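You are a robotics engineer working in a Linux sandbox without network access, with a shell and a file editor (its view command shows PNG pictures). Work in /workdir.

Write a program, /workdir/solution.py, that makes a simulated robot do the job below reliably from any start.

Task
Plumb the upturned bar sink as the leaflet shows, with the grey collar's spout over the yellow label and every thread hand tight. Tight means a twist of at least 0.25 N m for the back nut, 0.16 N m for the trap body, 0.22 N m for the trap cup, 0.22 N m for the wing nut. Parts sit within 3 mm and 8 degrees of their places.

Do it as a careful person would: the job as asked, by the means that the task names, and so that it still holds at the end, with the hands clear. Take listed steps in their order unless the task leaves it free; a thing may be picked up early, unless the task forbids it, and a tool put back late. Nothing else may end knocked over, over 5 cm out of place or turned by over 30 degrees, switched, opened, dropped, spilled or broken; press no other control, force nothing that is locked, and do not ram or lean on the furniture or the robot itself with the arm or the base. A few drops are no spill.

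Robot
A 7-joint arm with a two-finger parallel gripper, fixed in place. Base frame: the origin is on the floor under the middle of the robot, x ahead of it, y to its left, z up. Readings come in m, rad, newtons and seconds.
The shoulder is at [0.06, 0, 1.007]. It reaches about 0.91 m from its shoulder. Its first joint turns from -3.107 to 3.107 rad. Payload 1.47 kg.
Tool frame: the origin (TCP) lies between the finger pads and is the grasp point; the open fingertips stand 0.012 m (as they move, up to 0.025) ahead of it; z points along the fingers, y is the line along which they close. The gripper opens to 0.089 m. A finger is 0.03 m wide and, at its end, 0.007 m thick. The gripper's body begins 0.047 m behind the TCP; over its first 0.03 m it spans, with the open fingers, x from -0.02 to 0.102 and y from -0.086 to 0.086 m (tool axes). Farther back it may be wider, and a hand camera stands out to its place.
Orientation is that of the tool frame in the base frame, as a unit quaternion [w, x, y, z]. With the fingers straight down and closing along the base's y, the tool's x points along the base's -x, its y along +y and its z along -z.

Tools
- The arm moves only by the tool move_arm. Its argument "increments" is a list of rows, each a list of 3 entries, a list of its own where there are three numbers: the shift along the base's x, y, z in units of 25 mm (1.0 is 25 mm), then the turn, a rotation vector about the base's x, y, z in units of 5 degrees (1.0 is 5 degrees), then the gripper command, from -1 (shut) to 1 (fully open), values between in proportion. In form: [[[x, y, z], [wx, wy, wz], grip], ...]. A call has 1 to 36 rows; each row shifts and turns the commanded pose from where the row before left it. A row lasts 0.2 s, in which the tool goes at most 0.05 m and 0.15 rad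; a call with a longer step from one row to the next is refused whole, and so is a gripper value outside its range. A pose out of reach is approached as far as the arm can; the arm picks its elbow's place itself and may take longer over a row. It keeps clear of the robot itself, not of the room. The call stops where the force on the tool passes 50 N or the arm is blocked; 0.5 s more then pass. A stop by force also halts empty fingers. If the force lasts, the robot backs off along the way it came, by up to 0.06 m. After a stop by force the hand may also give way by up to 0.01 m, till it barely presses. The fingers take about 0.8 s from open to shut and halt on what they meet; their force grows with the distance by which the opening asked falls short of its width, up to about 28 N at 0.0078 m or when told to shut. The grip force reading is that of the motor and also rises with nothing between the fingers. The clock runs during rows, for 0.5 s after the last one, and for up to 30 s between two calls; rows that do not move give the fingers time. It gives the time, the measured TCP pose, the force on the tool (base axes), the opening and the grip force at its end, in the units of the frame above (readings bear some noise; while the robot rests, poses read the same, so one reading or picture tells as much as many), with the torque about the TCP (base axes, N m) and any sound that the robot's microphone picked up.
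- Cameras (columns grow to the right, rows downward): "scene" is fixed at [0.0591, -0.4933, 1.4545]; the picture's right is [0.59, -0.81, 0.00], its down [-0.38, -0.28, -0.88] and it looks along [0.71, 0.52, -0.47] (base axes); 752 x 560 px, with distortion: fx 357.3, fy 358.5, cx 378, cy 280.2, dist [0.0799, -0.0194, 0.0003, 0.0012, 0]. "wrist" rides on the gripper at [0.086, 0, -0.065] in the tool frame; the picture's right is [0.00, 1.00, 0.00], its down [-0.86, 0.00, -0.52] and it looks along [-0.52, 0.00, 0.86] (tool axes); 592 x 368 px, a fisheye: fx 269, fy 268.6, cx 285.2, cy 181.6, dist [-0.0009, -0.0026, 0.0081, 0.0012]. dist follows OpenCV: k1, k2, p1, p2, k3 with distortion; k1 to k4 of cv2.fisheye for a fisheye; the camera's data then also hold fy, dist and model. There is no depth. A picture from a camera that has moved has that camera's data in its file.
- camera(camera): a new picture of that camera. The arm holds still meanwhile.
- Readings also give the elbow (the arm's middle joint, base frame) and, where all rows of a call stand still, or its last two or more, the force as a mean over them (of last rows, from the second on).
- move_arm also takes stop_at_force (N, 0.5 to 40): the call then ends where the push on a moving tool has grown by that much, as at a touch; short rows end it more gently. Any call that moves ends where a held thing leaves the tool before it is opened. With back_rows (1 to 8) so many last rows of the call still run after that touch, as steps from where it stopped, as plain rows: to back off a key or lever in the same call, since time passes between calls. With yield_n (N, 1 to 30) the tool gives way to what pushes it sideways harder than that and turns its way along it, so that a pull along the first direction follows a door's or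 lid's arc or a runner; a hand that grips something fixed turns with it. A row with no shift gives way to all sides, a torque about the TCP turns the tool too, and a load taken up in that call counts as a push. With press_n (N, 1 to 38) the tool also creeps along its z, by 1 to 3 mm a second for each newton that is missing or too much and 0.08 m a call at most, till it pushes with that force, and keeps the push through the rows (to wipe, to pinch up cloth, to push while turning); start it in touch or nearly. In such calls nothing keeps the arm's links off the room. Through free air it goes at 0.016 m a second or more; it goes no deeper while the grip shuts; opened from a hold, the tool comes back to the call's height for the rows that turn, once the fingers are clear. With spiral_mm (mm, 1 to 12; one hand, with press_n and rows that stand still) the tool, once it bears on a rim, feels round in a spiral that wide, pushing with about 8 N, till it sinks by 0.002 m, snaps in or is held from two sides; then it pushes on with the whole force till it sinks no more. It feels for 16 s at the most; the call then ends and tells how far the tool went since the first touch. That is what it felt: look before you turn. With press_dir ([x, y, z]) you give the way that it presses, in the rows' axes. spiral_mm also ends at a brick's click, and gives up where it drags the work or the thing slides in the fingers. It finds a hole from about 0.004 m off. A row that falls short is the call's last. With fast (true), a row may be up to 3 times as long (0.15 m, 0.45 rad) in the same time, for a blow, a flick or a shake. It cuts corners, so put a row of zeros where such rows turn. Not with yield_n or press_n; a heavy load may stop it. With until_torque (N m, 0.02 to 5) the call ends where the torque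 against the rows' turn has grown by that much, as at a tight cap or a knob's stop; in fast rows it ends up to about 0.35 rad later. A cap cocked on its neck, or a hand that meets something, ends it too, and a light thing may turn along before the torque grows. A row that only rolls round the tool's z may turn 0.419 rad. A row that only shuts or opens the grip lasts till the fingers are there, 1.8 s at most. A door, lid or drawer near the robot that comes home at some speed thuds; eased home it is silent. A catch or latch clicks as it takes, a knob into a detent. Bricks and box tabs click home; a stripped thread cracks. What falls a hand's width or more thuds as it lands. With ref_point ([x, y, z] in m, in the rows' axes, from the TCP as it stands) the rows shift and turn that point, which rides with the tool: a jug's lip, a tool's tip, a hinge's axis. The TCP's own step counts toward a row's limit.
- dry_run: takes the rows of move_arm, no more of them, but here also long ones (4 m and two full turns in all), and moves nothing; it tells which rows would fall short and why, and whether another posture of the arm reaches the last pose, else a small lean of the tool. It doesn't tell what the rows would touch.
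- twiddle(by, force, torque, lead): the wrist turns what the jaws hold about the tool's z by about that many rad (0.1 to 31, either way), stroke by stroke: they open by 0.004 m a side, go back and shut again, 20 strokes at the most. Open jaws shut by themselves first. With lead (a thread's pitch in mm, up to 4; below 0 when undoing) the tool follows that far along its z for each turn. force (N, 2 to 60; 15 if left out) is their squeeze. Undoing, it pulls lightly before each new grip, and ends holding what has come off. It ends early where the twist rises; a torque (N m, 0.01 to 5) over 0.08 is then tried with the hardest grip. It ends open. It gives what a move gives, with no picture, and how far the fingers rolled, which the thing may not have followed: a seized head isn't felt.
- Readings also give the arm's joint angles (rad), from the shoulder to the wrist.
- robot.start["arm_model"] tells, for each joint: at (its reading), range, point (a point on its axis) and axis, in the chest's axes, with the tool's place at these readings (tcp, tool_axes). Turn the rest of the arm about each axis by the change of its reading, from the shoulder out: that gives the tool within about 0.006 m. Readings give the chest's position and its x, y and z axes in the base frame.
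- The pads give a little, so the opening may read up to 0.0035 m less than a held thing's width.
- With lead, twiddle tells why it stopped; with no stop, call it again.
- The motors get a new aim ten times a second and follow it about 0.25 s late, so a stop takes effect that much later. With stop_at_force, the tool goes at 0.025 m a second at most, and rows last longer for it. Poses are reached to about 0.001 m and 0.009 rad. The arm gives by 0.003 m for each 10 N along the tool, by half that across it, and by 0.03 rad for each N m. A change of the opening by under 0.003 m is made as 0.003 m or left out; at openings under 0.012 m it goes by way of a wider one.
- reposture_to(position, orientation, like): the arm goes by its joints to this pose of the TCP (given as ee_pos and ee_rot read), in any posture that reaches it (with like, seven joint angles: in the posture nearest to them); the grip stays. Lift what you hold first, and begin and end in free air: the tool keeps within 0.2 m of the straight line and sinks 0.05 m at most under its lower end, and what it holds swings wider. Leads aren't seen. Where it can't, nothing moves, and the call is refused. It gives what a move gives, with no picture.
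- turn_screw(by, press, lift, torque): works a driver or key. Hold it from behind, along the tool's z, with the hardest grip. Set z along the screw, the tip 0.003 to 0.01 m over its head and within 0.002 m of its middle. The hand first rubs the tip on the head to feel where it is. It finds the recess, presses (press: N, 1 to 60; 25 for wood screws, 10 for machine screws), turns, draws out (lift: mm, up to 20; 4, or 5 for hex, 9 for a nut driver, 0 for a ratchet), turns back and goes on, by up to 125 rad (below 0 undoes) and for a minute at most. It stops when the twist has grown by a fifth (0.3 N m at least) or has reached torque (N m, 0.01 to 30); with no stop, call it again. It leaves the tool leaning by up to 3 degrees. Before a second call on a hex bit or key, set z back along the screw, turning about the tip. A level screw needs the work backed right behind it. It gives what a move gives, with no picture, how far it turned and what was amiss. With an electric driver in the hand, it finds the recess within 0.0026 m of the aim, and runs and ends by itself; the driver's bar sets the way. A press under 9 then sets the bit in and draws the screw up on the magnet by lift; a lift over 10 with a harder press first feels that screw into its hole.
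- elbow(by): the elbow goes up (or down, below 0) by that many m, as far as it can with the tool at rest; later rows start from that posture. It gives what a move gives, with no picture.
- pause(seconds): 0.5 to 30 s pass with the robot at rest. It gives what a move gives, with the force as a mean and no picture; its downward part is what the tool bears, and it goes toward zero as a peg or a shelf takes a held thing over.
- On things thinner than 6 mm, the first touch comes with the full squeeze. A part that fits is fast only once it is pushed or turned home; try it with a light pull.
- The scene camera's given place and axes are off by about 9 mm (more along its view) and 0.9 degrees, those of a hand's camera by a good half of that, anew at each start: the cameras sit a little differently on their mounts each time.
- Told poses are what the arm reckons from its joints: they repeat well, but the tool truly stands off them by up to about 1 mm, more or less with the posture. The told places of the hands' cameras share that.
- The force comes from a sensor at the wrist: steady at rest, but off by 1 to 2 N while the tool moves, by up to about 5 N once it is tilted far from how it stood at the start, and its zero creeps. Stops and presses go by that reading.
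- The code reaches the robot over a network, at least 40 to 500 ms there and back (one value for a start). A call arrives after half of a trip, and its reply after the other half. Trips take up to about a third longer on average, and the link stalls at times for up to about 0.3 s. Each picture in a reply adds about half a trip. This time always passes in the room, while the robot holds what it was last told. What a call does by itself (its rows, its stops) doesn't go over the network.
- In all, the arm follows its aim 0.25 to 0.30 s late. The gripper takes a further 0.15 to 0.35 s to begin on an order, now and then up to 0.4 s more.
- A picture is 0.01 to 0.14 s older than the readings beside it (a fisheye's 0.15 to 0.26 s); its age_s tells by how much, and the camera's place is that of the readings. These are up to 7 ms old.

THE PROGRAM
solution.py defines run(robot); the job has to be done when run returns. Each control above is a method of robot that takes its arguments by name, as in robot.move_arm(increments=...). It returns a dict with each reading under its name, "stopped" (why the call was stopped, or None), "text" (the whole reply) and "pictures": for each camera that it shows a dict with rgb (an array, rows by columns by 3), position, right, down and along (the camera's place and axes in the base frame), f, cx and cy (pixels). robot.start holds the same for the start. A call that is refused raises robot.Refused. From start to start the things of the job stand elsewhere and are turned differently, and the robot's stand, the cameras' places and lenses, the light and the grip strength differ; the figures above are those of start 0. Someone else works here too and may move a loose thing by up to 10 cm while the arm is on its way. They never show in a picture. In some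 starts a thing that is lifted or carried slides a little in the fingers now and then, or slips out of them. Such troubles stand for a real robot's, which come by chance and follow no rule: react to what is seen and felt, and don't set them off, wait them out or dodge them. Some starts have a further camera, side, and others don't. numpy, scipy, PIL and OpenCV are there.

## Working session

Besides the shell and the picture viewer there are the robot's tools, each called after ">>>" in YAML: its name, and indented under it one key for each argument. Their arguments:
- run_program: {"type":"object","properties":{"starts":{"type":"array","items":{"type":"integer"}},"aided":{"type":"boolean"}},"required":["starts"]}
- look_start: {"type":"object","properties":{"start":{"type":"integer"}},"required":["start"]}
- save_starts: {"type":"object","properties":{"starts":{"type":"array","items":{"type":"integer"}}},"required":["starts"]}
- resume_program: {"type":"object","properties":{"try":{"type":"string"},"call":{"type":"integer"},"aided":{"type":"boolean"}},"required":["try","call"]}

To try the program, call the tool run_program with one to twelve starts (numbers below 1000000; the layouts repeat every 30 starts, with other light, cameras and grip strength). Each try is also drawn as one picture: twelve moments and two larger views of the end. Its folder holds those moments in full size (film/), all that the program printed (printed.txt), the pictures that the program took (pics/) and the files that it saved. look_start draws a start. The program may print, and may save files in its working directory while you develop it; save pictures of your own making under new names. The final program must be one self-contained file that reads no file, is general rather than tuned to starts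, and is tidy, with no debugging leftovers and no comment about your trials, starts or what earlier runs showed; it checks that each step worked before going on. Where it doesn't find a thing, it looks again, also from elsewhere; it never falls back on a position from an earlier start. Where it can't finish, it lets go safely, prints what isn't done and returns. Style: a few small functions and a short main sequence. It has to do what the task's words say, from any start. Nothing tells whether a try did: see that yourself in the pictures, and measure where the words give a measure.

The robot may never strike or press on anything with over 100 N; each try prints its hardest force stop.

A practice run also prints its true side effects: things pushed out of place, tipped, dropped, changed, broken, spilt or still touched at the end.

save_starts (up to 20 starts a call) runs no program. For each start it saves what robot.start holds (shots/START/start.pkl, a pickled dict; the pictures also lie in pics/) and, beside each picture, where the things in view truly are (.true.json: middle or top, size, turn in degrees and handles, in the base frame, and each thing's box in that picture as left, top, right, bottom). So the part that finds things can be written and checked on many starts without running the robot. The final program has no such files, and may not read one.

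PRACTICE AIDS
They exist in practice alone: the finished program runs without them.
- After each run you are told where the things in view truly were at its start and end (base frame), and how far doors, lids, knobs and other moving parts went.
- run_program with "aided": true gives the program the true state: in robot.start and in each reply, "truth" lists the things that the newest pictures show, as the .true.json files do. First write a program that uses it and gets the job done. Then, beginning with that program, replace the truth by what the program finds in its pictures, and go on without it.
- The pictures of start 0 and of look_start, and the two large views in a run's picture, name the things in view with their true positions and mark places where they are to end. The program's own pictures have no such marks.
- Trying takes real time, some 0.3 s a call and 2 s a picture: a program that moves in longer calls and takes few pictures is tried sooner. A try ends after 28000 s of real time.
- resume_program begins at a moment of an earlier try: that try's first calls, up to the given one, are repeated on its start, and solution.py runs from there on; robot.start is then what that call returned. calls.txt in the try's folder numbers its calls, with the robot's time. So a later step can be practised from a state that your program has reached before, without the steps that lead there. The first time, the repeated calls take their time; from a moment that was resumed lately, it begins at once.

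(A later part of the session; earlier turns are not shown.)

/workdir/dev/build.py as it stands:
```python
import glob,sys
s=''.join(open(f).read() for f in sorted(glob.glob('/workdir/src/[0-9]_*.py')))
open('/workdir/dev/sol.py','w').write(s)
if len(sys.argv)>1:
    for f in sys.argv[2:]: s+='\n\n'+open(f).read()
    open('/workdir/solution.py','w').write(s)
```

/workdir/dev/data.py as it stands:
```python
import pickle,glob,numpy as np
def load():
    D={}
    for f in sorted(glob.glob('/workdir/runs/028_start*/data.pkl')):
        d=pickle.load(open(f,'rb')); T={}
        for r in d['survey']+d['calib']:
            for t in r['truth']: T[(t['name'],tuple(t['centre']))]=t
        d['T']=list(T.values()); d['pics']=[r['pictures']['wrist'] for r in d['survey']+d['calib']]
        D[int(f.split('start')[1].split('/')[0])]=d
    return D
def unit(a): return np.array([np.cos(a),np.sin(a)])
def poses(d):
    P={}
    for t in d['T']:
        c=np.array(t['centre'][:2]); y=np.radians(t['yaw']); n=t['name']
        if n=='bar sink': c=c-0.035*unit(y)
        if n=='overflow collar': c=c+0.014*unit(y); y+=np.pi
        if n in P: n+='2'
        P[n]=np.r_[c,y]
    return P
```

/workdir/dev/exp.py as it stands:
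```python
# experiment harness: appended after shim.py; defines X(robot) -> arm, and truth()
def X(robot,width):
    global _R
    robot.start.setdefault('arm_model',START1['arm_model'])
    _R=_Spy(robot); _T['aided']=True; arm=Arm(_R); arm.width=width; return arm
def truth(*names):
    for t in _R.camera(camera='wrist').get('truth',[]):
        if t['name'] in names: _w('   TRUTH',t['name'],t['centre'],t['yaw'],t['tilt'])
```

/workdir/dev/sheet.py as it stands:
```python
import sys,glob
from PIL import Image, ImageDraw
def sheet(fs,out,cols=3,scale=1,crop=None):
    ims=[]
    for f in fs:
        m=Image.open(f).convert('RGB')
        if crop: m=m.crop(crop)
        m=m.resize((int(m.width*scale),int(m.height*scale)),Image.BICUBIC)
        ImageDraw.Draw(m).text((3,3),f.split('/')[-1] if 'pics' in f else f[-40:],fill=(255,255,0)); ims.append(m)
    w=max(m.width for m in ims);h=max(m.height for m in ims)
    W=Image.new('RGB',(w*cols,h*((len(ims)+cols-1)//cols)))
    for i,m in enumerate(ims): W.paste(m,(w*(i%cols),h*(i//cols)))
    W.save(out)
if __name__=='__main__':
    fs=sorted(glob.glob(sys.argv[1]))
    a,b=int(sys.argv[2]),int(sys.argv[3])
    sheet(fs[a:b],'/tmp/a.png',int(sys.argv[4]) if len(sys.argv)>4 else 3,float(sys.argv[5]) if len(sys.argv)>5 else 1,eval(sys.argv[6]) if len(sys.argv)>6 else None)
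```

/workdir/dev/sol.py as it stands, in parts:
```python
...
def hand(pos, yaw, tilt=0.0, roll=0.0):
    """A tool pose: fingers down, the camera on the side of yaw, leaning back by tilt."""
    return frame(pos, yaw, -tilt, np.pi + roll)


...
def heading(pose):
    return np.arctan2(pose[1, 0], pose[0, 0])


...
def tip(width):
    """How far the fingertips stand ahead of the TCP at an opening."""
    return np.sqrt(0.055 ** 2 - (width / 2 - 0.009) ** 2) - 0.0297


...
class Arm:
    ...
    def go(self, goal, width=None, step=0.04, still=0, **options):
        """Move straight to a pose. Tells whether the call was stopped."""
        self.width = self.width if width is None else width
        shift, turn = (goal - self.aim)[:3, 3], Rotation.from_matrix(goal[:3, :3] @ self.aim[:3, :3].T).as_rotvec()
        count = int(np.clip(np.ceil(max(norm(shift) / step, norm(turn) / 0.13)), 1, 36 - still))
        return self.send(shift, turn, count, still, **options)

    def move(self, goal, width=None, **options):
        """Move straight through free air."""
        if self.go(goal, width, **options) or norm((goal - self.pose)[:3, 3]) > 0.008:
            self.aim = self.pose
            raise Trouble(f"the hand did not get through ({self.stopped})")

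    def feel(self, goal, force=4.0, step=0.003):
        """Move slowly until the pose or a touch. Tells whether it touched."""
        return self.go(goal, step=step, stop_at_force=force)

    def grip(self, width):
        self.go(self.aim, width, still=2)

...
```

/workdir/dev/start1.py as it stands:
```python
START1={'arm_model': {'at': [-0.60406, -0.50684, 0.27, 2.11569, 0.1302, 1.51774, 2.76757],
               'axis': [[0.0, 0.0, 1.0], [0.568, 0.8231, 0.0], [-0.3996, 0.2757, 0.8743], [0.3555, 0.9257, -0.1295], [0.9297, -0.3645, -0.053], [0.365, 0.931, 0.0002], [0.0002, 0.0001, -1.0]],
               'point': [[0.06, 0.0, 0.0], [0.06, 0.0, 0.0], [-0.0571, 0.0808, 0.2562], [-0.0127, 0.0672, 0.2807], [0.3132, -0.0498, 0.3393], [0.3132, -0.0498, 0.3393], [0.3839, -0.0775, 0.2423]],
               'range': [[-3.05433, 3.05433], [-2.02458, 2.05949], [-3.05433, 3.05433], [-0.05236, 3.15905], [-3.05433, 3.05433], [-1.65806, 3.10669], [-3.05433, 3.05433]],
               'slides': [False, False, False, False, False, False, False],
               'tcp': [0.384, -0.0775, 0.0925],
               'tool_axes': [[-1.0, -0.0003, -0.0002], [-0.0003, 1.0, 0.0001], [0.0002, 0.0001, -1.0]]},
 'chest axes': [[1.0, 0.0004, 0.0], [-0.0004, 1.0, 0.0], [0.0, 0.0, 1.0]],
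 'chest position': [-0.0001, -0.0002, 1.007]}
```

```bash
cd /workdir; sed -n '310,335p;418,442p' runs/029_start80/log.txt | cut -c1-200; echo; sed -n '258,280p' runs/029_start68/log.txt | cut -c1-200
```

```text
268 461.6 line_up>travel mov [0.4653, 0.4278, 0.9603] y1.57 t0 j-0.74 F[0.5, -0.2, -0.7] T0.01 o0.0389 g1.7 
269 462.8 line_up>travel mov [0.4453, 0.4064, 0.9609] y1.57 t0 j-0.74 F[0.4, -0.3, -0.4] T0.0 o0.0389 g2.0 
270 464.7 line_up>travel rep [0.4721, 0.2157, 0.9622] y0.49 t0 j0.00 F[0.5, -0.2, -0.5] T0.01 o0.0389 g2.2 
271 465.7 line_up>travel mov [0.4722, 0.2159, 0.962] y0.48 t0 j0.00 F[0.7, -0.2, -0.2] T0.01 o0.0391 g1.8 
272 line_up camera
## track sink share=1.0 at [0.5154 0.2389 0.74  ] yaw -96.7 ERR [ 0.1 -0.8  0. ] 0.3 tilt 0
## hold lower black gasket  at [0.4715 0.2154 0.9405] yaw -62.4 ERR [1.5 0.4 0. ] 88.6 tilt 0
273 467.8 line_up mov [0.5162, 0.2396, 0.9426] y0.48 t0 j-0.01 F[0.7, -0.2, -0.1] T0.01 o0.0391 g2.0 
274 469.1 line_up mov [0.516, 0.2391, 0.9239] y0.48 t0 j-0.02 F[0.6, -0.4, -0.3] T0.01 o0.0389 g2.3 
275 470.3 line_up>settle mov [0.5161, 0.2395, 0.9246] y0.48 t0 j-0.02 F[0.8, -0.1, -0.4] T0.01 o0.0391 g1.7 
276 471.7 slip_over mov [0.5166, 0.24, 0.9192] y0.48 t0 j-0.02 F[0.6, 0.3, 1.3] T-0.01 o0.0391 g2.8 
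277 473.4 slip_over mov [0.5164, 0.2397, 0.9178] y0.48 t0 j-0.02 F[0.9, -0.2, -0.3] T0.01 o0.0449 g1.0 
278 475.2 slip_over mov [0.5168, 0.2396, 0.9168] y0.48 t0 j-0.02 F[0.8, -0.4, -0.3] T0.01 o0.0499 g0.2 
279 477.5 slip_over mov [0.5167, 0.2393, 0.9157] y0.48 t0 j-0.02 F[0.6, -0.3, -0.4] T0.02 o0.0571 g8.9 
280 479.5 slip_over mov [0.5167, 0.2393, 0.9158] y0.48 t0 j-0.02 F[0.7, -0.1, -0.3] T0.02 o0.0583 g0.2 
281 481.4 slip_over mov [0.5165, 0.2394, 0.9137] y0.48 t0 j-0.02 F[0.7, 0.0, -0.2] T0.02 o0.0643 g0.0 
282 482.9 let_go>grip mov [0.5165, 0.2394, 0.9137] y0.48 t0 j-0.02 F[0.8, 0.1, -0.2] T0.02 o0.0684 g0.1 
283 484.1 push_home mov [0.5155, 0.2395, 0.932] y0.48 t0 j-0.01 F[0.6, -0.2, -0.3] T0.01 o0.0684 g0.1 
284 485.9 push_home>grip mov [0.5154, 0.2394, 0.9316] y0.48 t0 j-0.01 F[0.6, -0.1, -0.2] T0.01 o0.0516 g0.1 
285 492.7 push_home>feel mov [0.5159, 0.2396, 0.8679] y0.48 t0 j-0.02 F[-7.5, -4.9, 18.8] T0.03 o0.0512 g9.3 
## push lower black gasket over=0.16
286 494.6 push_home mov [0.5153, 0.2393, 0.9316] y0.49 t0 j-0.02 F[0.5, -0.1, -0.3] T0.0 o0.0512 g0.0 
287 note camera
@@ t=None n=287 fitted lower black gasket  bar sink [0.511, 0.205, 0.818] -97.0 0 | black gasket [0.464, 0.503, 0.758] -89.0 0 | black gasket [0.515, 0.24, 0.842] -148.0 0
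## fitted lower black gasket  bar sink [0.511, 0.205, 0.818] -97.0 0 | black gasket [0.464, 0.503, 0.758] -89.0 0 | black gasket [0.515, 0.24, 0.842] -148.0 0
288 497.5 pick_up>travel mov [0.515, 0.2392, 0.9616] y0.49 t0 j-0.01 F[0.9, -0.2, -0.5] T-0.01 o0.0512 g0.0 
359 612.2 line_up>travel mov [0.4644, 0.5034, 0.8468] y1.57 t0 j-0.66 F[0.7, 0.6, -0.1] T0.01 o0.0391 g2.7 
360 613.4 line_up>travel mov [0.4639, 0.5025, 0.9161] y1.57 t0 j-0.66 F[0.7, 0.6, -0.5] T0.02 o0.0391 g2.6 
361 614.7 line_up>travel mov [0.4641, 0.5033, 0.9596] y1.57 t0 j-0.66 F[0.7, 0.5, -0.5] T0.02 o0.0391 g2.6 
362 616.3 line_up>travel mov [0.4102, 0.4358, 0.9601] y1.57 t0 j-0.66 F[0.7, 0.3, -0.2] T0.01 o0.0391 g3.1 
363 618.9 line_up>travel rep [0.4713, 0.2154, 0.9629] y0.49 t0 j-0.00 F[0.9, 0.7, -0.2] T0.01 o0.0391 g2.6 
364 619.9 line_up>travel mov [0.4713, 0.2154, 0.9629] y0.49 t0 j-0.00 F[0.8, 0.6, -0.2] T0.01 o0.0391 g2.4 
365 line_up camera
## track sink share=1.0 at [0.5154 0.2388 0.74  ] yaw -96.6 ERR [ 0.1 -1.   0. ] 0.4 tilt 0
## hold upper black gasket  at [0.4717 0.2156 0.9409] yaw -62.0 ERR [ 0.7 -0.4 -0.6] 89.0 tilt 0
366 623.0 line_up mov [0.5147, 0.2385, 0.943] y0.49 t0 j-0.02 F[0.7, 0.4, -0.2] T0.01 o0.0391 g2.9 
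367 624.2 line_up mov [0.5149, 0.2384, 0.925] y0.49 t0 j-0.03 F[0.5, 0.5, -0.1] T0.02 o0.0391 g3.2 
368 625.7 slip_over mov [0.5152, 0.239, 0.9193] y0.49 t0 j-0.03 F[0.3, 1.0, 1.8] T0.0 o0.0391 g2.7 
369 627.3 slip_over mov [0.5149, 0.2386, 0.9179] y0.49 t0 j-0.03 F[0.8, 0.5, -0.3] T0.0 o0.0449 g1.0 
370 629.1 slip_over mov [0.5148, 0.2386, 0.9168] y0.49 t0 j-0.03 F[0.9, 0.3, -0.1] T0.0 o0.0499 g0.6 
371 631.0 slip_over mov [0.5149, 0.2384, 0.9159] y0.49 t0 j-0.03 F[0.8, 0.6, -0.3] T0.0 o0.0552 g1.3 
372 632.4 slip_over mov [0.5149, 0.2385, 0.916] y0.49 t0 j-0.03 F[0.9, 0.6, -0.3] T0.0 o0.058 g0.0 
373 633.8 slip_over mov [0.5149, 0.2385, 0.9138] y0.49 t0 j-0.03 F[0.8, 0.6, -0.1] T0.0 o0.064 g0.0 
374 635.6 let_go>grip mov [0.515, 0.2385, 0.9139] y0.49 t0 j-0.03 F[0.6, 0.5, 0.1] T0.0 o0.0679 g0.2 
375 636.9 push_home mov [0.5148, 0.2384, 0.9305] y0.49 t0 j-0.03 F[0.5, 0.4, -0.2] T0.01 o0.0679 g0.0 
376 638.7 push_home>grip mov [0.5152, 0.2385, 0.9308] y0.49 t0 j-0.03 F[0.7, 0.4, 0.0] T0.01 o0.0508 g0.1 
377 643.8 push_home>feel mov [0.5158, 0.2392, 0.8904] y0.49 t0 j-0.04 F[-3.6, -2.2, 15.0] T0.01 o0.052 g4.2 
## push upper black gasket over=-0.21
378 645.0 push_home mov [0.5147, 0.2385, 0.9165] y0.49 t0 j-0.03 F[1.2, 0.6, 0.1] T0.01 o0.0499 g0.0 STOP stopped in row 3: the held thing left the tool; the commanded pose is now the measured one
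@@ Stopped: the hand did not get through (stopped in row 3: the held thing left the tool; the commanded pose is now the measured one). Not done: upper black gasket, back nut, trap body, red seal, dip 
379 647.1  mov [0.5148, 0.2385, 0.9954] y0.49 t0 j-0.02 F[0.7, 0.6, -0.5] T0.0 o0.0499 g0.0 

## hold lower black gasket  at [0.4386 0.0616 0.9409] yaw -97.7 ERR [ 1.6  0.6 -0.6] 72.3 tilt 0
219 332.8 line_up mov [0.4878, 0.071, 0.9427] y0.16 t0 j0.00 F[-0.1, -0.3, 0.0] T0.0 o0.0391 g2.2 
220 333.8 line_up mov [0.488, 0.0711, 0.9238] y0.16 t0 j0.00 F[-0.2, -0.1, 0.1] T0.0 o0.0391 g2.1 
221 334.8 line_up>settle mov [0.4879, 0.0711, 0.9251] y0.16 t0 j0.00 F[-0.2, 0.1, 0.0] T0.0 o0.0391 g2.0 
222 335.8 line_up>settle mov [0.4877, 0.07, 0.924] y0.16 t0 j0.00 F[-0.3, 0.0, 0.1] T0.0 o0.0391 g1.9 
223 336.8 line_up>settle mov [0.4881, 0.0712, 0.925] y0.16 t0 j0.00 F[-0.1, -0.1, -0.1] T0.0 o0.0391 g1.9 
224 337.8 line_up>settle mov [0.4875, 0.0703, 0.9239] y0.16 t0 j0.00 F[-0.1, 0.0, 0.1] T0.01 o0.0391 g2.1 
225 339.0 slip_over mov [0.4878, 0.0707, 0.9191] y0.16 t0 j0.00 F[-1.1, 0.3, 3.4] T0.0 o0.0391 g2.5 
226 340.6 slip_over mov [0.4877, 0.0705, 0.917] y0.16 t0 j0.00 F[-0.2, -0.2, 0.1] T0.01 o0.0444 g1.0 
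227 342.2 slip_over mov [0.4875, 0.0707, 0.916] y0.16 t0 j0.00 F[-0.2, -0.2, 0.1] T0.0 o0.0508 g0.5 
228 343.4 slip_over mov [0.4877, 0.0707, 0.9149] y0.16 t0 j0.00 F[-0.2, -0.1, 0.2] T0.0 o0.0577 g8.1 
229 345.1 slip_over mov [0.4877, 0.0705, 0.914] y0.16 t0 j-0.00 F[0.1, -0.1, 0.2] T0.0 o0.058 g0.2 
230 346.3 slip_over mov [0.4879, 0.0705, 0.9127] y0.16 t0 j-0.00 F[0.0, -0.2, 0.2] T0.0 o0.0641 g0.2 
231 347.7 let_go>grip mov [0.4879, 0.0705, 0.9128] y0.16 t0 j-0.00 F[-0.1, -0.2, 0.1] T0.0 o0.0679 g0.0 
232 348.7 push_home mov [0.4878, 0.0705, 0.9305] y0.16 t0 j0.00 F[-0.1, -0.1, 0.0] T-0.01 o0.0679 g0.2 
233 350.3 push_home>grip mov [0.4878, 0.0705, 0.9305] y0.16 t0 j-0.00 F[-0.1, -0.2, 0.0] T-0.01 o0.0508 g0.0 
234 353.4 push_home>feel mov [0.4907, 0.0713, 0.9155] y0.16 t1 j-0.00 F[-1.5, -0.4, 3.5] T0.0 o0.0548 g9.5 STOP stopped in row 12: the force on the tool changed by as much as was asked; the commanded 
## push lower black gasket over=48.37
235 359.2 push_home>feel mov [0.4921, 0.0722, 0.861] y0.17 t0 j-0.01 F[-1.5, -0.4, 17.5] T0.06 o0.0539 g10.7 
## push lower black gasket over=-6.29
236 360.4 push_home mov [0.4884, 0.0711, 0.8901] y0.17 t0 j-0.00 F[-0.4, -0.3, -0.2] T0.0 o0.0505 g0.3 STOP stopped in row 4: the held thing left the tool; the commanded pose is now the measured one
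@@ Stopped: the hand did not get through (stopped in row 4: the held thing left the tool; the commanded pose is now the measured one). Not done: lower black gasket, overflow collar, upper black gasket
237 361.6  mov [0.4878, 0.0715, 0.996] y0.17 t0 j-0.00 F[-0.1, -0.2, -0.2] T0.0 o0.0505 g0.5 
```

```bash
cd /workdir; grep "## locate" runs/029_*/log.txt | cut -c1-170 | sed 's/runs.029_//; s/log.txt//' ; cat > /tmp/e.py <<'E'
def run(robot):
    arm=X(robot,0.068); truth('black gasket')
    c=np.array([0.4738,0.2731]); yaw=heading(arm.pose)
    arm.move(hand((*c,0.94),yaw))
    truth('black gasket')
    w=0.042
    arm.move(hand((*c,0.94),yaw+np.pi/2),w,still=2)
    for z in (0.903,0.900,0.898,0.8965):
        arm.feel(hand((*c,z+tip(w)),yaw+np.pi/2),6); truth('black gasket')
    arm.go(hand((*c,0.93),yaw+np.pi/2)); truth('black gasket')
    w=0.048
    arm.grip(w)
    for z in (0.892,0.885,0.87,0.845-0.008):
        arm.feel(hand((*c,z+tip(w)),yaw+np.pi/2),30); truth('black gasket')
    arm.go(hand((*c,0.93),yaw+np.pi/2),0.054); truth('black gasket','bar sink')
E
python3 dev/build.py x dev/shim.py dev/start1.py dev/exp.py /tmp/e.py
```

```text
start60/:## locate blue washer score=0.84 share=0.75 at [0.5434 0.3699 0.756 ] yaw 0.0 ERR [0.4 0.9 0. ] 86.0 tilt 0
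start61/:## locate blue washer score=0.84 share=0.73 at [0.4763 0.459  0.756 ] yaw 0.0 ERR [0.3 0.  0. ] 91.0 tilt 0
start61/:## locate clamp disc score=0.71 share=0.67 at [ 0.6081 -0.0946  0.74  ] yaw 0.0 ERR [ 0.1 -0.6  0.5] 147.0 tilt 0
start61/:## locate wing nut score=0.33 share=0.57 at [ 0.4793 -0.0489  0.74  ] yaw 82.6 ERR [ 0.3 -0.9  0. ] 0.6 tilt 0
start61/:## locate lower black gasket score=0.72 share=0.49 at [0.4002 0.4611 0.756 ] yaw 0.0 ERR [0.2 0.1 0.5] 91.0 tilt 0
start68/:## locate blue washer score=0.85 share=0.7 at [0.471  0.2968 0.756 ] yaw 0.0 ERR [-0.   0.8  0. ] 73.0 tilt 0
start68/:## locate clamp disc score=0.7 share=0.51 at [0.6798 0.0077 0.74  ] yaw 0.0 ERR [ 0.8 -0.3  0.5] 151.0 tilt 0
start68/:## locate wing nut score=0.28 share=0.45 at [ 0.5348 -0.2868  0.74  ] yaw 144.2 ERR [-0.2  1.2  0. ] -1.8 tilt 0
start68/:## locate lower black gasket score=0.71 share=0.44 at [0.3982 0.2746 0.756 ] yaw 0.0 ERR [-0.8  1.6  0.5] 73.0 tilt 0
start80/:## locate blue washer score=0.85 share=0.79 at [0.5419 0.4282 0.756 ] yaw 0.0 ERR [0.9 0.2 0. ] 89.0 tilt 0
start80/:## locate clamp disc score=0.75 share=0.59 at [ 0.4949 -0.188   0.74  ] yaw 0.0 ERR [ 0.9 -1.   0.5] -118.0 tilt 0
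start80/:## locate wing nut score=0.32 share=0.5 at [ 0.7002 -0.0894  0.74  ] yaw 8.2 ERR [ 0.2 -1.4  0. ] 0.2 tilt 0
start80/:## locate wing nut score=0.41 share=0.45 at [ 0.6308 -0.1794  0.74  ] yaw 123.4 ERR [ 0.8 -0.4  0. ] 179.4 tilt 0
start80/:## locate lower black gasket score=0.73 share=0.46 at [0.466  0.4274 0.756 ] yaw 0.0 ERR [1.  0.4 0.5] 89.0 tilt 0
start80/:## locate overflow collar score=0.54 share=0.73 at [0.7373 0.4094 0.74  ] yaw 155.3 ERR [ 0.9 -0.3  0. ] 2.3 tilt 0
start80/:## locate overflow collar score=0.39 share=0.62 at [ 0.6299 -0.1784  0.74  ] yaw 50.5 ERR [ 0.2 -1.   0. ] 2.5 tilt 0
start80/:## locate upper black gasket score=0.76 share=0.51 at [0.4647 0.5032 0.756 ] yaw 0.0 ERR [0.7 0.2 0.5] 89.0 tilt 0
```

>>> resume_program:
  try: "runs/029_start61"
  call: 244
  aided: true

```text
start 61: the program ran to its end; ended at 424 s after 25 calls; force stops 0; side effects: none; picture: runs/031_start61/film.png
truly, at the start (base frame, m): bar sink middle [0.474, 0.238, 0.818], turned -89.0 degrees; black gasket middle [0.402, 0.537, 0.758], turned -91.0 degrees; overflow collar middle [0.52, 0.653, 0.749], turned -38.0 degrees; black gasket middle [0.4, 0.461, 0.758], turned -91.0 degrees; dip tube middle [0.329, 0.042, 0.777], turned -28.0 degrees; red seal middle [0.478, 0.535, 0.758], turned -91.0 degrees; blue washer middle [0.476, 0.459, 0.758], turned -91.0 degrees; clamp disc middle [0.608, -0.094, 0.744], turned -147.0 degrees; back nut middle [0.41, 0.627, 0.746], turned -99.0 degrees; trap body middle [0.653, 0.155, 0.765], turned -93.0 degrees; trap cup middle [0.782, 0.008, 0.768], turned 150.0 degrees; wing nut middle [0.479, -0.048, 0.75], turned 82.0 degrees; seal rest middle [0.439, 0.498, 0.748], turned -91.0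 degrees
truly, at the end (base frame, m): bar sink middle [0.475, 0.238, 0.818], turned -89.0 degrees; black gasket middle [0.402, 0.537, 0.758], turned -91.0 degrees; overflow collar middle [0.52, 0.653, 0.749], turned -38.0 degrees; black gasket middle [0.473, 0.274, 0.842], turned -151.0 degrees; dip tube middle [0.329, 0.042, 0.777], turned -28.0 degrees; red seal middle [0.478, 0.535, 0.758], turned -91.0 degrees; clamp disc middle [0.476, 0.129, 0.752], turned 134.0 degrees; back nut middle [0.41, 0.627, 0.746], turned -99.0 degrees; trap body middle [0.653, 0.155, 0.765], turned -93.0 degrees; trap cup middle [0.782, 0.008, 0.768], turned 150.0 degrees; wing nut middle [0.476, 0.128, 0.767], turned -80.0 degrees; seal rest middle [0.439, 0.498, 0.748], turned -91.0 degrees; waste leaflet middle [0.858, 0.294, 0.873], turned -95.0 degrees
```

```bash
cd /workdir; grep -v "0.402, 0.537\|camera" runs/031_start61/log.txt | cut -c1-150; python3 dev/sheet.py 'runs/031_start61/pics/*wrist.png' 0 8 4 1.2 '(170,60,420,300)'
```

```text
   TRUTH black gasket [0.473, 0.273, 0.89] -149.0 20
2 400.1  mov [0.4741, 0.273, 0.9398] y0.58 t0 j-0.02 F[-0.3, 0.6, -0.4] T0.01 o0.068 g0.1 
   TRUTH black gasket [0.473, 0.273, 0.89] -149.0 20
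4 404.0  mov [0.4736, 0.2729, 0.9397] y2.15 t0 j-1.57 F[-0.9, 0.8, 0.1] T0.01 o0.042 g0.1 
5 405.7 feel mov [0.4738, 0.2728, 0.9268] y2.15 t0 j-1.57 F[-0.6, 0.9, -0.4] T0.01 o0.042 g0.0 
   TRUTH black gasket [0.473, 0.273, 0.89] -149.0 20
7 407.1 feel mov [0.474, 0.2732, 0.9257] y2.15 t0 j-1.57 F[-0.7, 1.0, 1.9] T0.01 o0.042 g0.5 
   TRUTH black gasket [0.474, 0.273, 0.89] -149.0 19
9 408.4 feel mov [0.4733, 0.273, 0.9217] y2.15 t0 j-1.57 F[-0.5, 0.7, -0.1] T0.01 o0.042 g0.0 
   TRUTH black gasket [0.474, 0.274, 0.886] -151.0 10
11 409.6 feel mov [0.4735, 0.2731, 0.9198] y2.15 t0 j-1.57 F[-0.8, 0.9, 0.0] T0.01 o0.042 g0.1 
   TRUTH black gasket [0.474, 0.274, 0.886] -151.0 10
13 410.7  mov [0.4734, 0.273, 0.9297] y2.15 t0 j-1.57 F[-0.3, 0.9, -0.5] T0.01 o0.042 g0.1 
   TRUTH black gasket [0.474, 0.274, 0.886] -151.0 10
15 412.6 grip mov [0.4736, 0.2731, 0.9299] y2.15 t0 j-1.57 F[-0.4, 0.6, -0.1] T0.01 o0.048 g0.0 
16 414.3 feel mov [0.4738, 0.2733, 0.9159] y2.15 t0 j-1.57 F[-1.3, 0.3, 2.0] T0.01 o0.048 g0.1 
   TRUTH black gasket [0.474, 0.274, 0.886] -151.0 10
18 415.9 feel mov [0.4738, 0.2729, 0.9072] y2.15 t0 j-1.57 F[-0.5, 0.6, -0.2] T0.0 o0.048 g0.0 
   TRUTH black gasket [0.474, 0.274, 0.842] -151.0 0
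20 418.2 feel mov [0.4737, 0.273, 0.8925] y2.15 t0 j-1.57 F[-0.5, 0.8, -0.2] T0.01 o0.048 g0.1 
   TRUTH black gasket [0.474, 0.274, 0.842] -151.0 0
22 421.5 feel mov [0.4748, 0.2741, 0.8676] y2.15 t0 j-1.57 F[-3.5, -2.1, 13.7] T0.03 o0.0496 g4.3 
   TRUTH black gasket [0.474, 0.274, 0.842] -151.0 0
24 423.4  mov [0.4736, 0.2729, 0.9293] y2.15 t0 j-1.57 F[-0.8, 1.0, -0.3] T0.01 o0.0544 g0.2 
   TRUTH bar sink [0.475, 0.238, 0.818] -89.0 0
   TRUTH black gasket [0.473, 0.274, 0.842] -151.0 0
```

View /tmp/a.png

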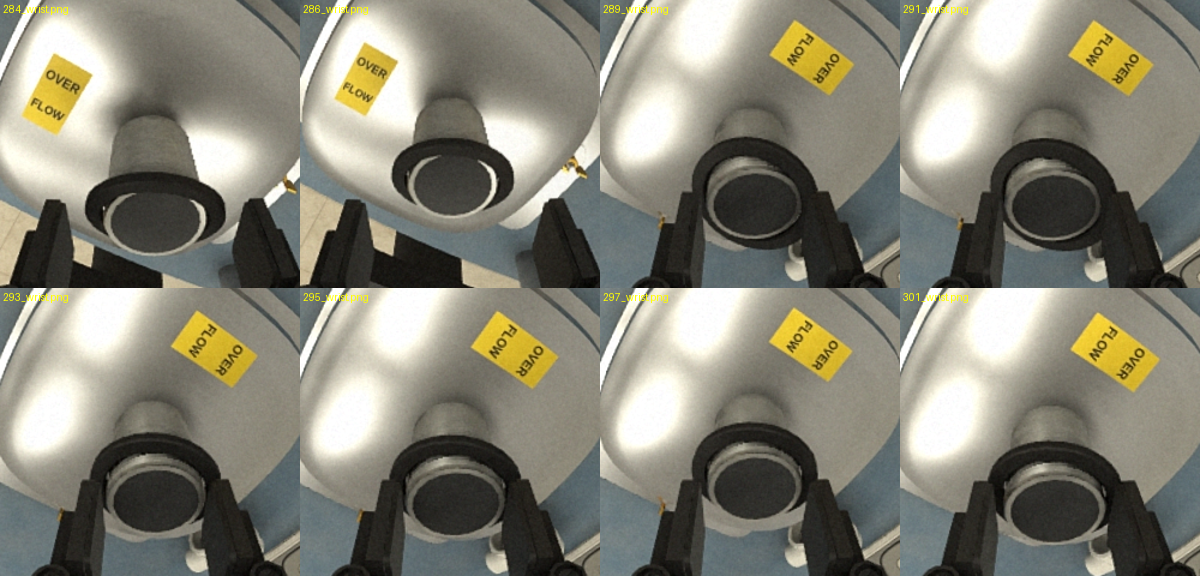

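```bash
cd /workdir; sed -n '334,404p' runs/029_start80/log.txt | grep -n "camera\|##\|grip" | cut -c1-210; ls runs/029_start80/pics | tail -24 | tr '\n' ' '; cat dev/sheet.py; cat runs/029_start80/pics/$(ls runs/029_start80/pics | grep json | tail -1) | head -c 900
```

```text
1:## fitted lower black gasket  bar sink [0.511, 0.205, 0.818] -97.0 0 | black gasket [0.464, 0.503, 0.758] -89.0 0 | black gasket [0.515, 0.24, 0.842] -148.0 0
8:294 pick_up camera
9:## locate overflow collar score=0.54 share=0.73 at [0.7373 0.4094 0.74  ] yaw 155.3 ERR [ 0.9 -0.3  0. ] 2.3 tilt 0
15:300 515.9 pick_up>grip mov [0.7366, 0.4087, 0.7673] y0.56 t22 j-0.03 F[0.3, -1.4, 1.6] T0.1 o0.0556 g18.5 
27:312 set_aside camera
28:## hold overflow collar  at [ 0.63   -0.1796  0.7701] yaw 45.7 ERR [ 0.4 -2.2  0.1] -2.3 tilt 0
29:## plan overflow collar share=0.34 shift=[-0.92  0.52 -0.  ] at [ 0.6293 -0.1788  0.7698] yaw 45.7 ERR [-0.3 -1.4 -0.2] -2.3 tilt 0
30:## full overflow collar share=0.43 shift=[-4.27 -0.28  1.74] pitch=-4.61 at [ 0.6296 -0.1763  0.7669] yaw 45.6 ERR [-0.1  1.1 -3.1] -2.4 tilt 0
32:314 539.1 set_aside>let_go>grip mov [0.6298, -0.1787, 0.7671] y-1.36 t22 j1.58 F[0.8, 0.4, -1.1] T-0.04 o0.0708 g0.0 
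44:326 pick_up camera
45:## locate overflow collar score=0.39 share=0.62 at [ 0.6299 -0.1784  0.74  ] yaw 50.5 ERR [ 0.2 -1.   0. ] 2.5 tilt 0
52:333 567.9 pick_up>grip mov [0.6303, -0.1779, 0.7662] y-0.02 t0 j-0.26 F[0.8, -0.2, 0.2] T0.0 o0.054 g17.8 
57:338 line_up camera
58:## track sink share=1.0 at [0.5154 0.2391 0.74  ] yaw -96.7 ERR [ 0.2 -0.7  0. ] 0.3 tilt 0
59:## hold overflow collar  at [0.4731 0.2128 0.9406] yaw 83.2 ERR [ 0.2 -0.6  0.6] 6.2 tilt 2
60:## plan overflow collar share=0.34 shift=[0.69 0.62 0.  ] at [0.474  0.2126 0.9406] yaw 83.2 ERR [ 1.1 -0.8  0.6] 6.2 tilt 2
61:## full overflow collar share=0.58 shift=[-1.45 -0.14  2.07] pitch=-3.3 at [0.4718 0.2121 0.9385] yaw 83.2 ERR [-1.1 -1.2 -1.5] 6.2 tilt 2
69:346 591.8 let_go>grip mov [0.5152, 0.2393, 0.8719] y0.55 t0 j-0.06 F[0.4, 0.1, 0.0] T0.0 o0.0716 g0.0 
70:347 note camera
192_wrist.json 192_wrist.png 296_wrist.json 296_wrist.png 302_wrist.json 302_wrist.png 315_wrist.json 315_wrist.png 331_wrist.json 331_wrist.png 338_wrist.json 338_wrist.png 357_wrist.json 357_wrist.png 372_wrist.json 372_wrist.png 385_wrist.json 385_wrist.png 394_wrist.json 394_wrist.png 402_wrist.json 402_wrist.png 413_wrist.json 413_wrist.png import sys,glob
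from PIL import Image, ImageDraw
def sheet(fs,out,cols=3,scale=1,crop=None):
    ims=[]
    for f in fs:
        m=Image.open(f).convert('RGB')
        if crop: m=m.crop(crop)
        m=m.resize((int(m.width*scale),int(m.height*scale)),Image.BICUBIC)
        ImageDraw.Draw(m).text((3,3),f.split('/')[-1] if 'pics' in f else f[-40:],fill=(255,255,0)); ims.append(m)
    w=max(m.width for m in ims);h=max(m.height for m in ims)
    W=Image.new('RGB',(w*cols,h*((len(ims)+cols-1)//cols)))
    for i,m in enumerate(ims): W.paste(m,(w*(i%cols),h*(i//cols)))
    W.save(out)
if __name__=='__main__':
    fs=sorted(glob.glob(sys.argv[1]))
    a,b=int(sys.argv[2]),int(sys.argv[3])
    sheet(fs[a:b],'/tmp/a.png',int(sys.argv[4]) if len(sys.argv)>4 else 3,float(sys.argv[5]) if len(sys.argv)>5 else 1,eval(sys.argv[6]) if len(sys.argv)>6 else None)
{"position": [0.5484, 0.2563, 1.0253], "right": [0.4701, -0.8826, 0.0034], "down": [-0.7555, -0.4004, 0.5187], "along": [-0.4564, -0.2464, -0.855], "f": 269.0, "cx": 285.2, "cy": 181.6, "fy": 268.6, "dist": [-0.0009, -0.0026, 0.0081, 0.0012], "model": "fisheye", "age_s": 0.192}
```

```bash
cd /workdir; ls runs/029_start80/pics | grep png | tr '\n' ' '; echo; grep -n "camera" runs/029_start80/log.txt | cut -d: -f2 | tr '\n' ';'; cat dev/t5.py | head -40; df -h /workdir | tail -1
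```

```text
000_scene.png 000_wrist.png 003_wrist.png 007_wrist.png 011_wrist.png 015_wrist.png 018_wrist.png 022_wrist.png 026_wrist.png 029_wrist.png 033_wrist.png 036_wrist.png 040_wrist.png 044_wrist.png 048_wrist.png 057_wrist.png 075_wrist.png 079_wrist.png 094_wrist.png 100_wrist.png 113_wrist.png 118_wrist.png 127_wrist.png 135_wrist.png 158_wrist.png 174_wrist.png 187_wrist.png 192_wrist.png 296_wrist.png 302_wrist.png 315_wrist.png 331_wrist.png 338_wrist.png 357_wrist.png 372_wrist.png 385_wrist.png 394_wrist.png 402_wrist.png 413_wrist.png 
3 survey camera;6 survey camera;9 survey camera;12 survey camera;15 survey camera;18 survey camera;21 survey camera;24 survey camera;27 survey camera;30 survey camera;33 survey camera;36 survey camera;40 survey camera;46 pick_up camera;60 line_up camera;64 line_up camera;75 note camera;80 pick_up camera;91 line_up camera;95 line_up camera;103 note camera;110 pick_up camera;130 set_aside camera;144 pick_up camera;156 line_up camera;160 line_up camera;254 note camera;260 pick_up camera;272 line_up camera;287 note camera;294 pick_up camera;312 set_aside camera;326 pick_up camera;338 line_up camera;347 note camera;354 pick_up camera;365 line_up camera;from data import *
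from sol import *
import sol,time
D=load(); C=pickle.load(open('cal.pkl','rb'))
class R:
    def __init__(s,d): s.start=d['start']; s.pics=list(d['pics'])
    def camera(s,camera): return {'pictures':{'wrist':s.pics.pop(0)}}
out={}
for s,d in D.items():
    arm=Arm(R(d)); arm.travel=lambda *a,**k:None; b=Bench(arm); t=time.time()
    P=poses(d); sc=[]; old=b.search
    def search(shape,*a,**k):
        r=old(shape,*a,**k); sc.append(f'{shape.name.split()[-1][:4]}{r[0]:.2f}'); return r
    b.search=search
    b.survey()
    q=P['trap body']; P['trap body']=np.r_[q[:2]-0.016*unit(np.array([np.cos(q[2]),np.sin(q[2])]))-0.037*np.array([-np.sin(q[2]),np.cos(q[2])]),q[2]+np.pi/2]
    q=P['waste leaflet']; P['leaflet']=np.r_[q[:2]-0.085*np.array([-np.sin(q[2]),np.cos(q[2])]),q[2]]; P['sink']=P['bar sink']
    o=[]
    for sh,p in b.poses.items():
        ks=[k for k in P if k.rstrip('2') in sh.name]; k=min(ks,key=lambda k:norm(P[k][:2]-p[:2,3]))
        per=np.pi if sh is REST else 2*np.pi if sh is LEAFLET else sh.period
        o.append(f"{sh.name.split()[-1][:4]} {1000*norm(P[k][:2]-p[:2,3]):.0f}"+(f",{np.degrees((heading(p)-P[k][2]+per/2)%per-per/2):.0f}" if per else ''))
    print(s,len(b.poses),' '.join(o),'| mount',np.round((b.mount-C[s][:6])*1000,1),'t',round(time.time()-t,1),'places',len(b.open_places())); print('    ',*sc)
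/dev/vda        252G  2.0G   80G   3% /
```

```bash
cd /workdir; python3 - <<'E'
import sys; sys.path.insert(0,'dev')
from sheet import sheet
P='runs/029_start80/pics/%s_wrist.png'
sheet([P%n for n in (338,357,372,385,394,402)],'/tmp/a.png',3,1.5,(140,70,440,330))
E
```

```text
(no output)
```

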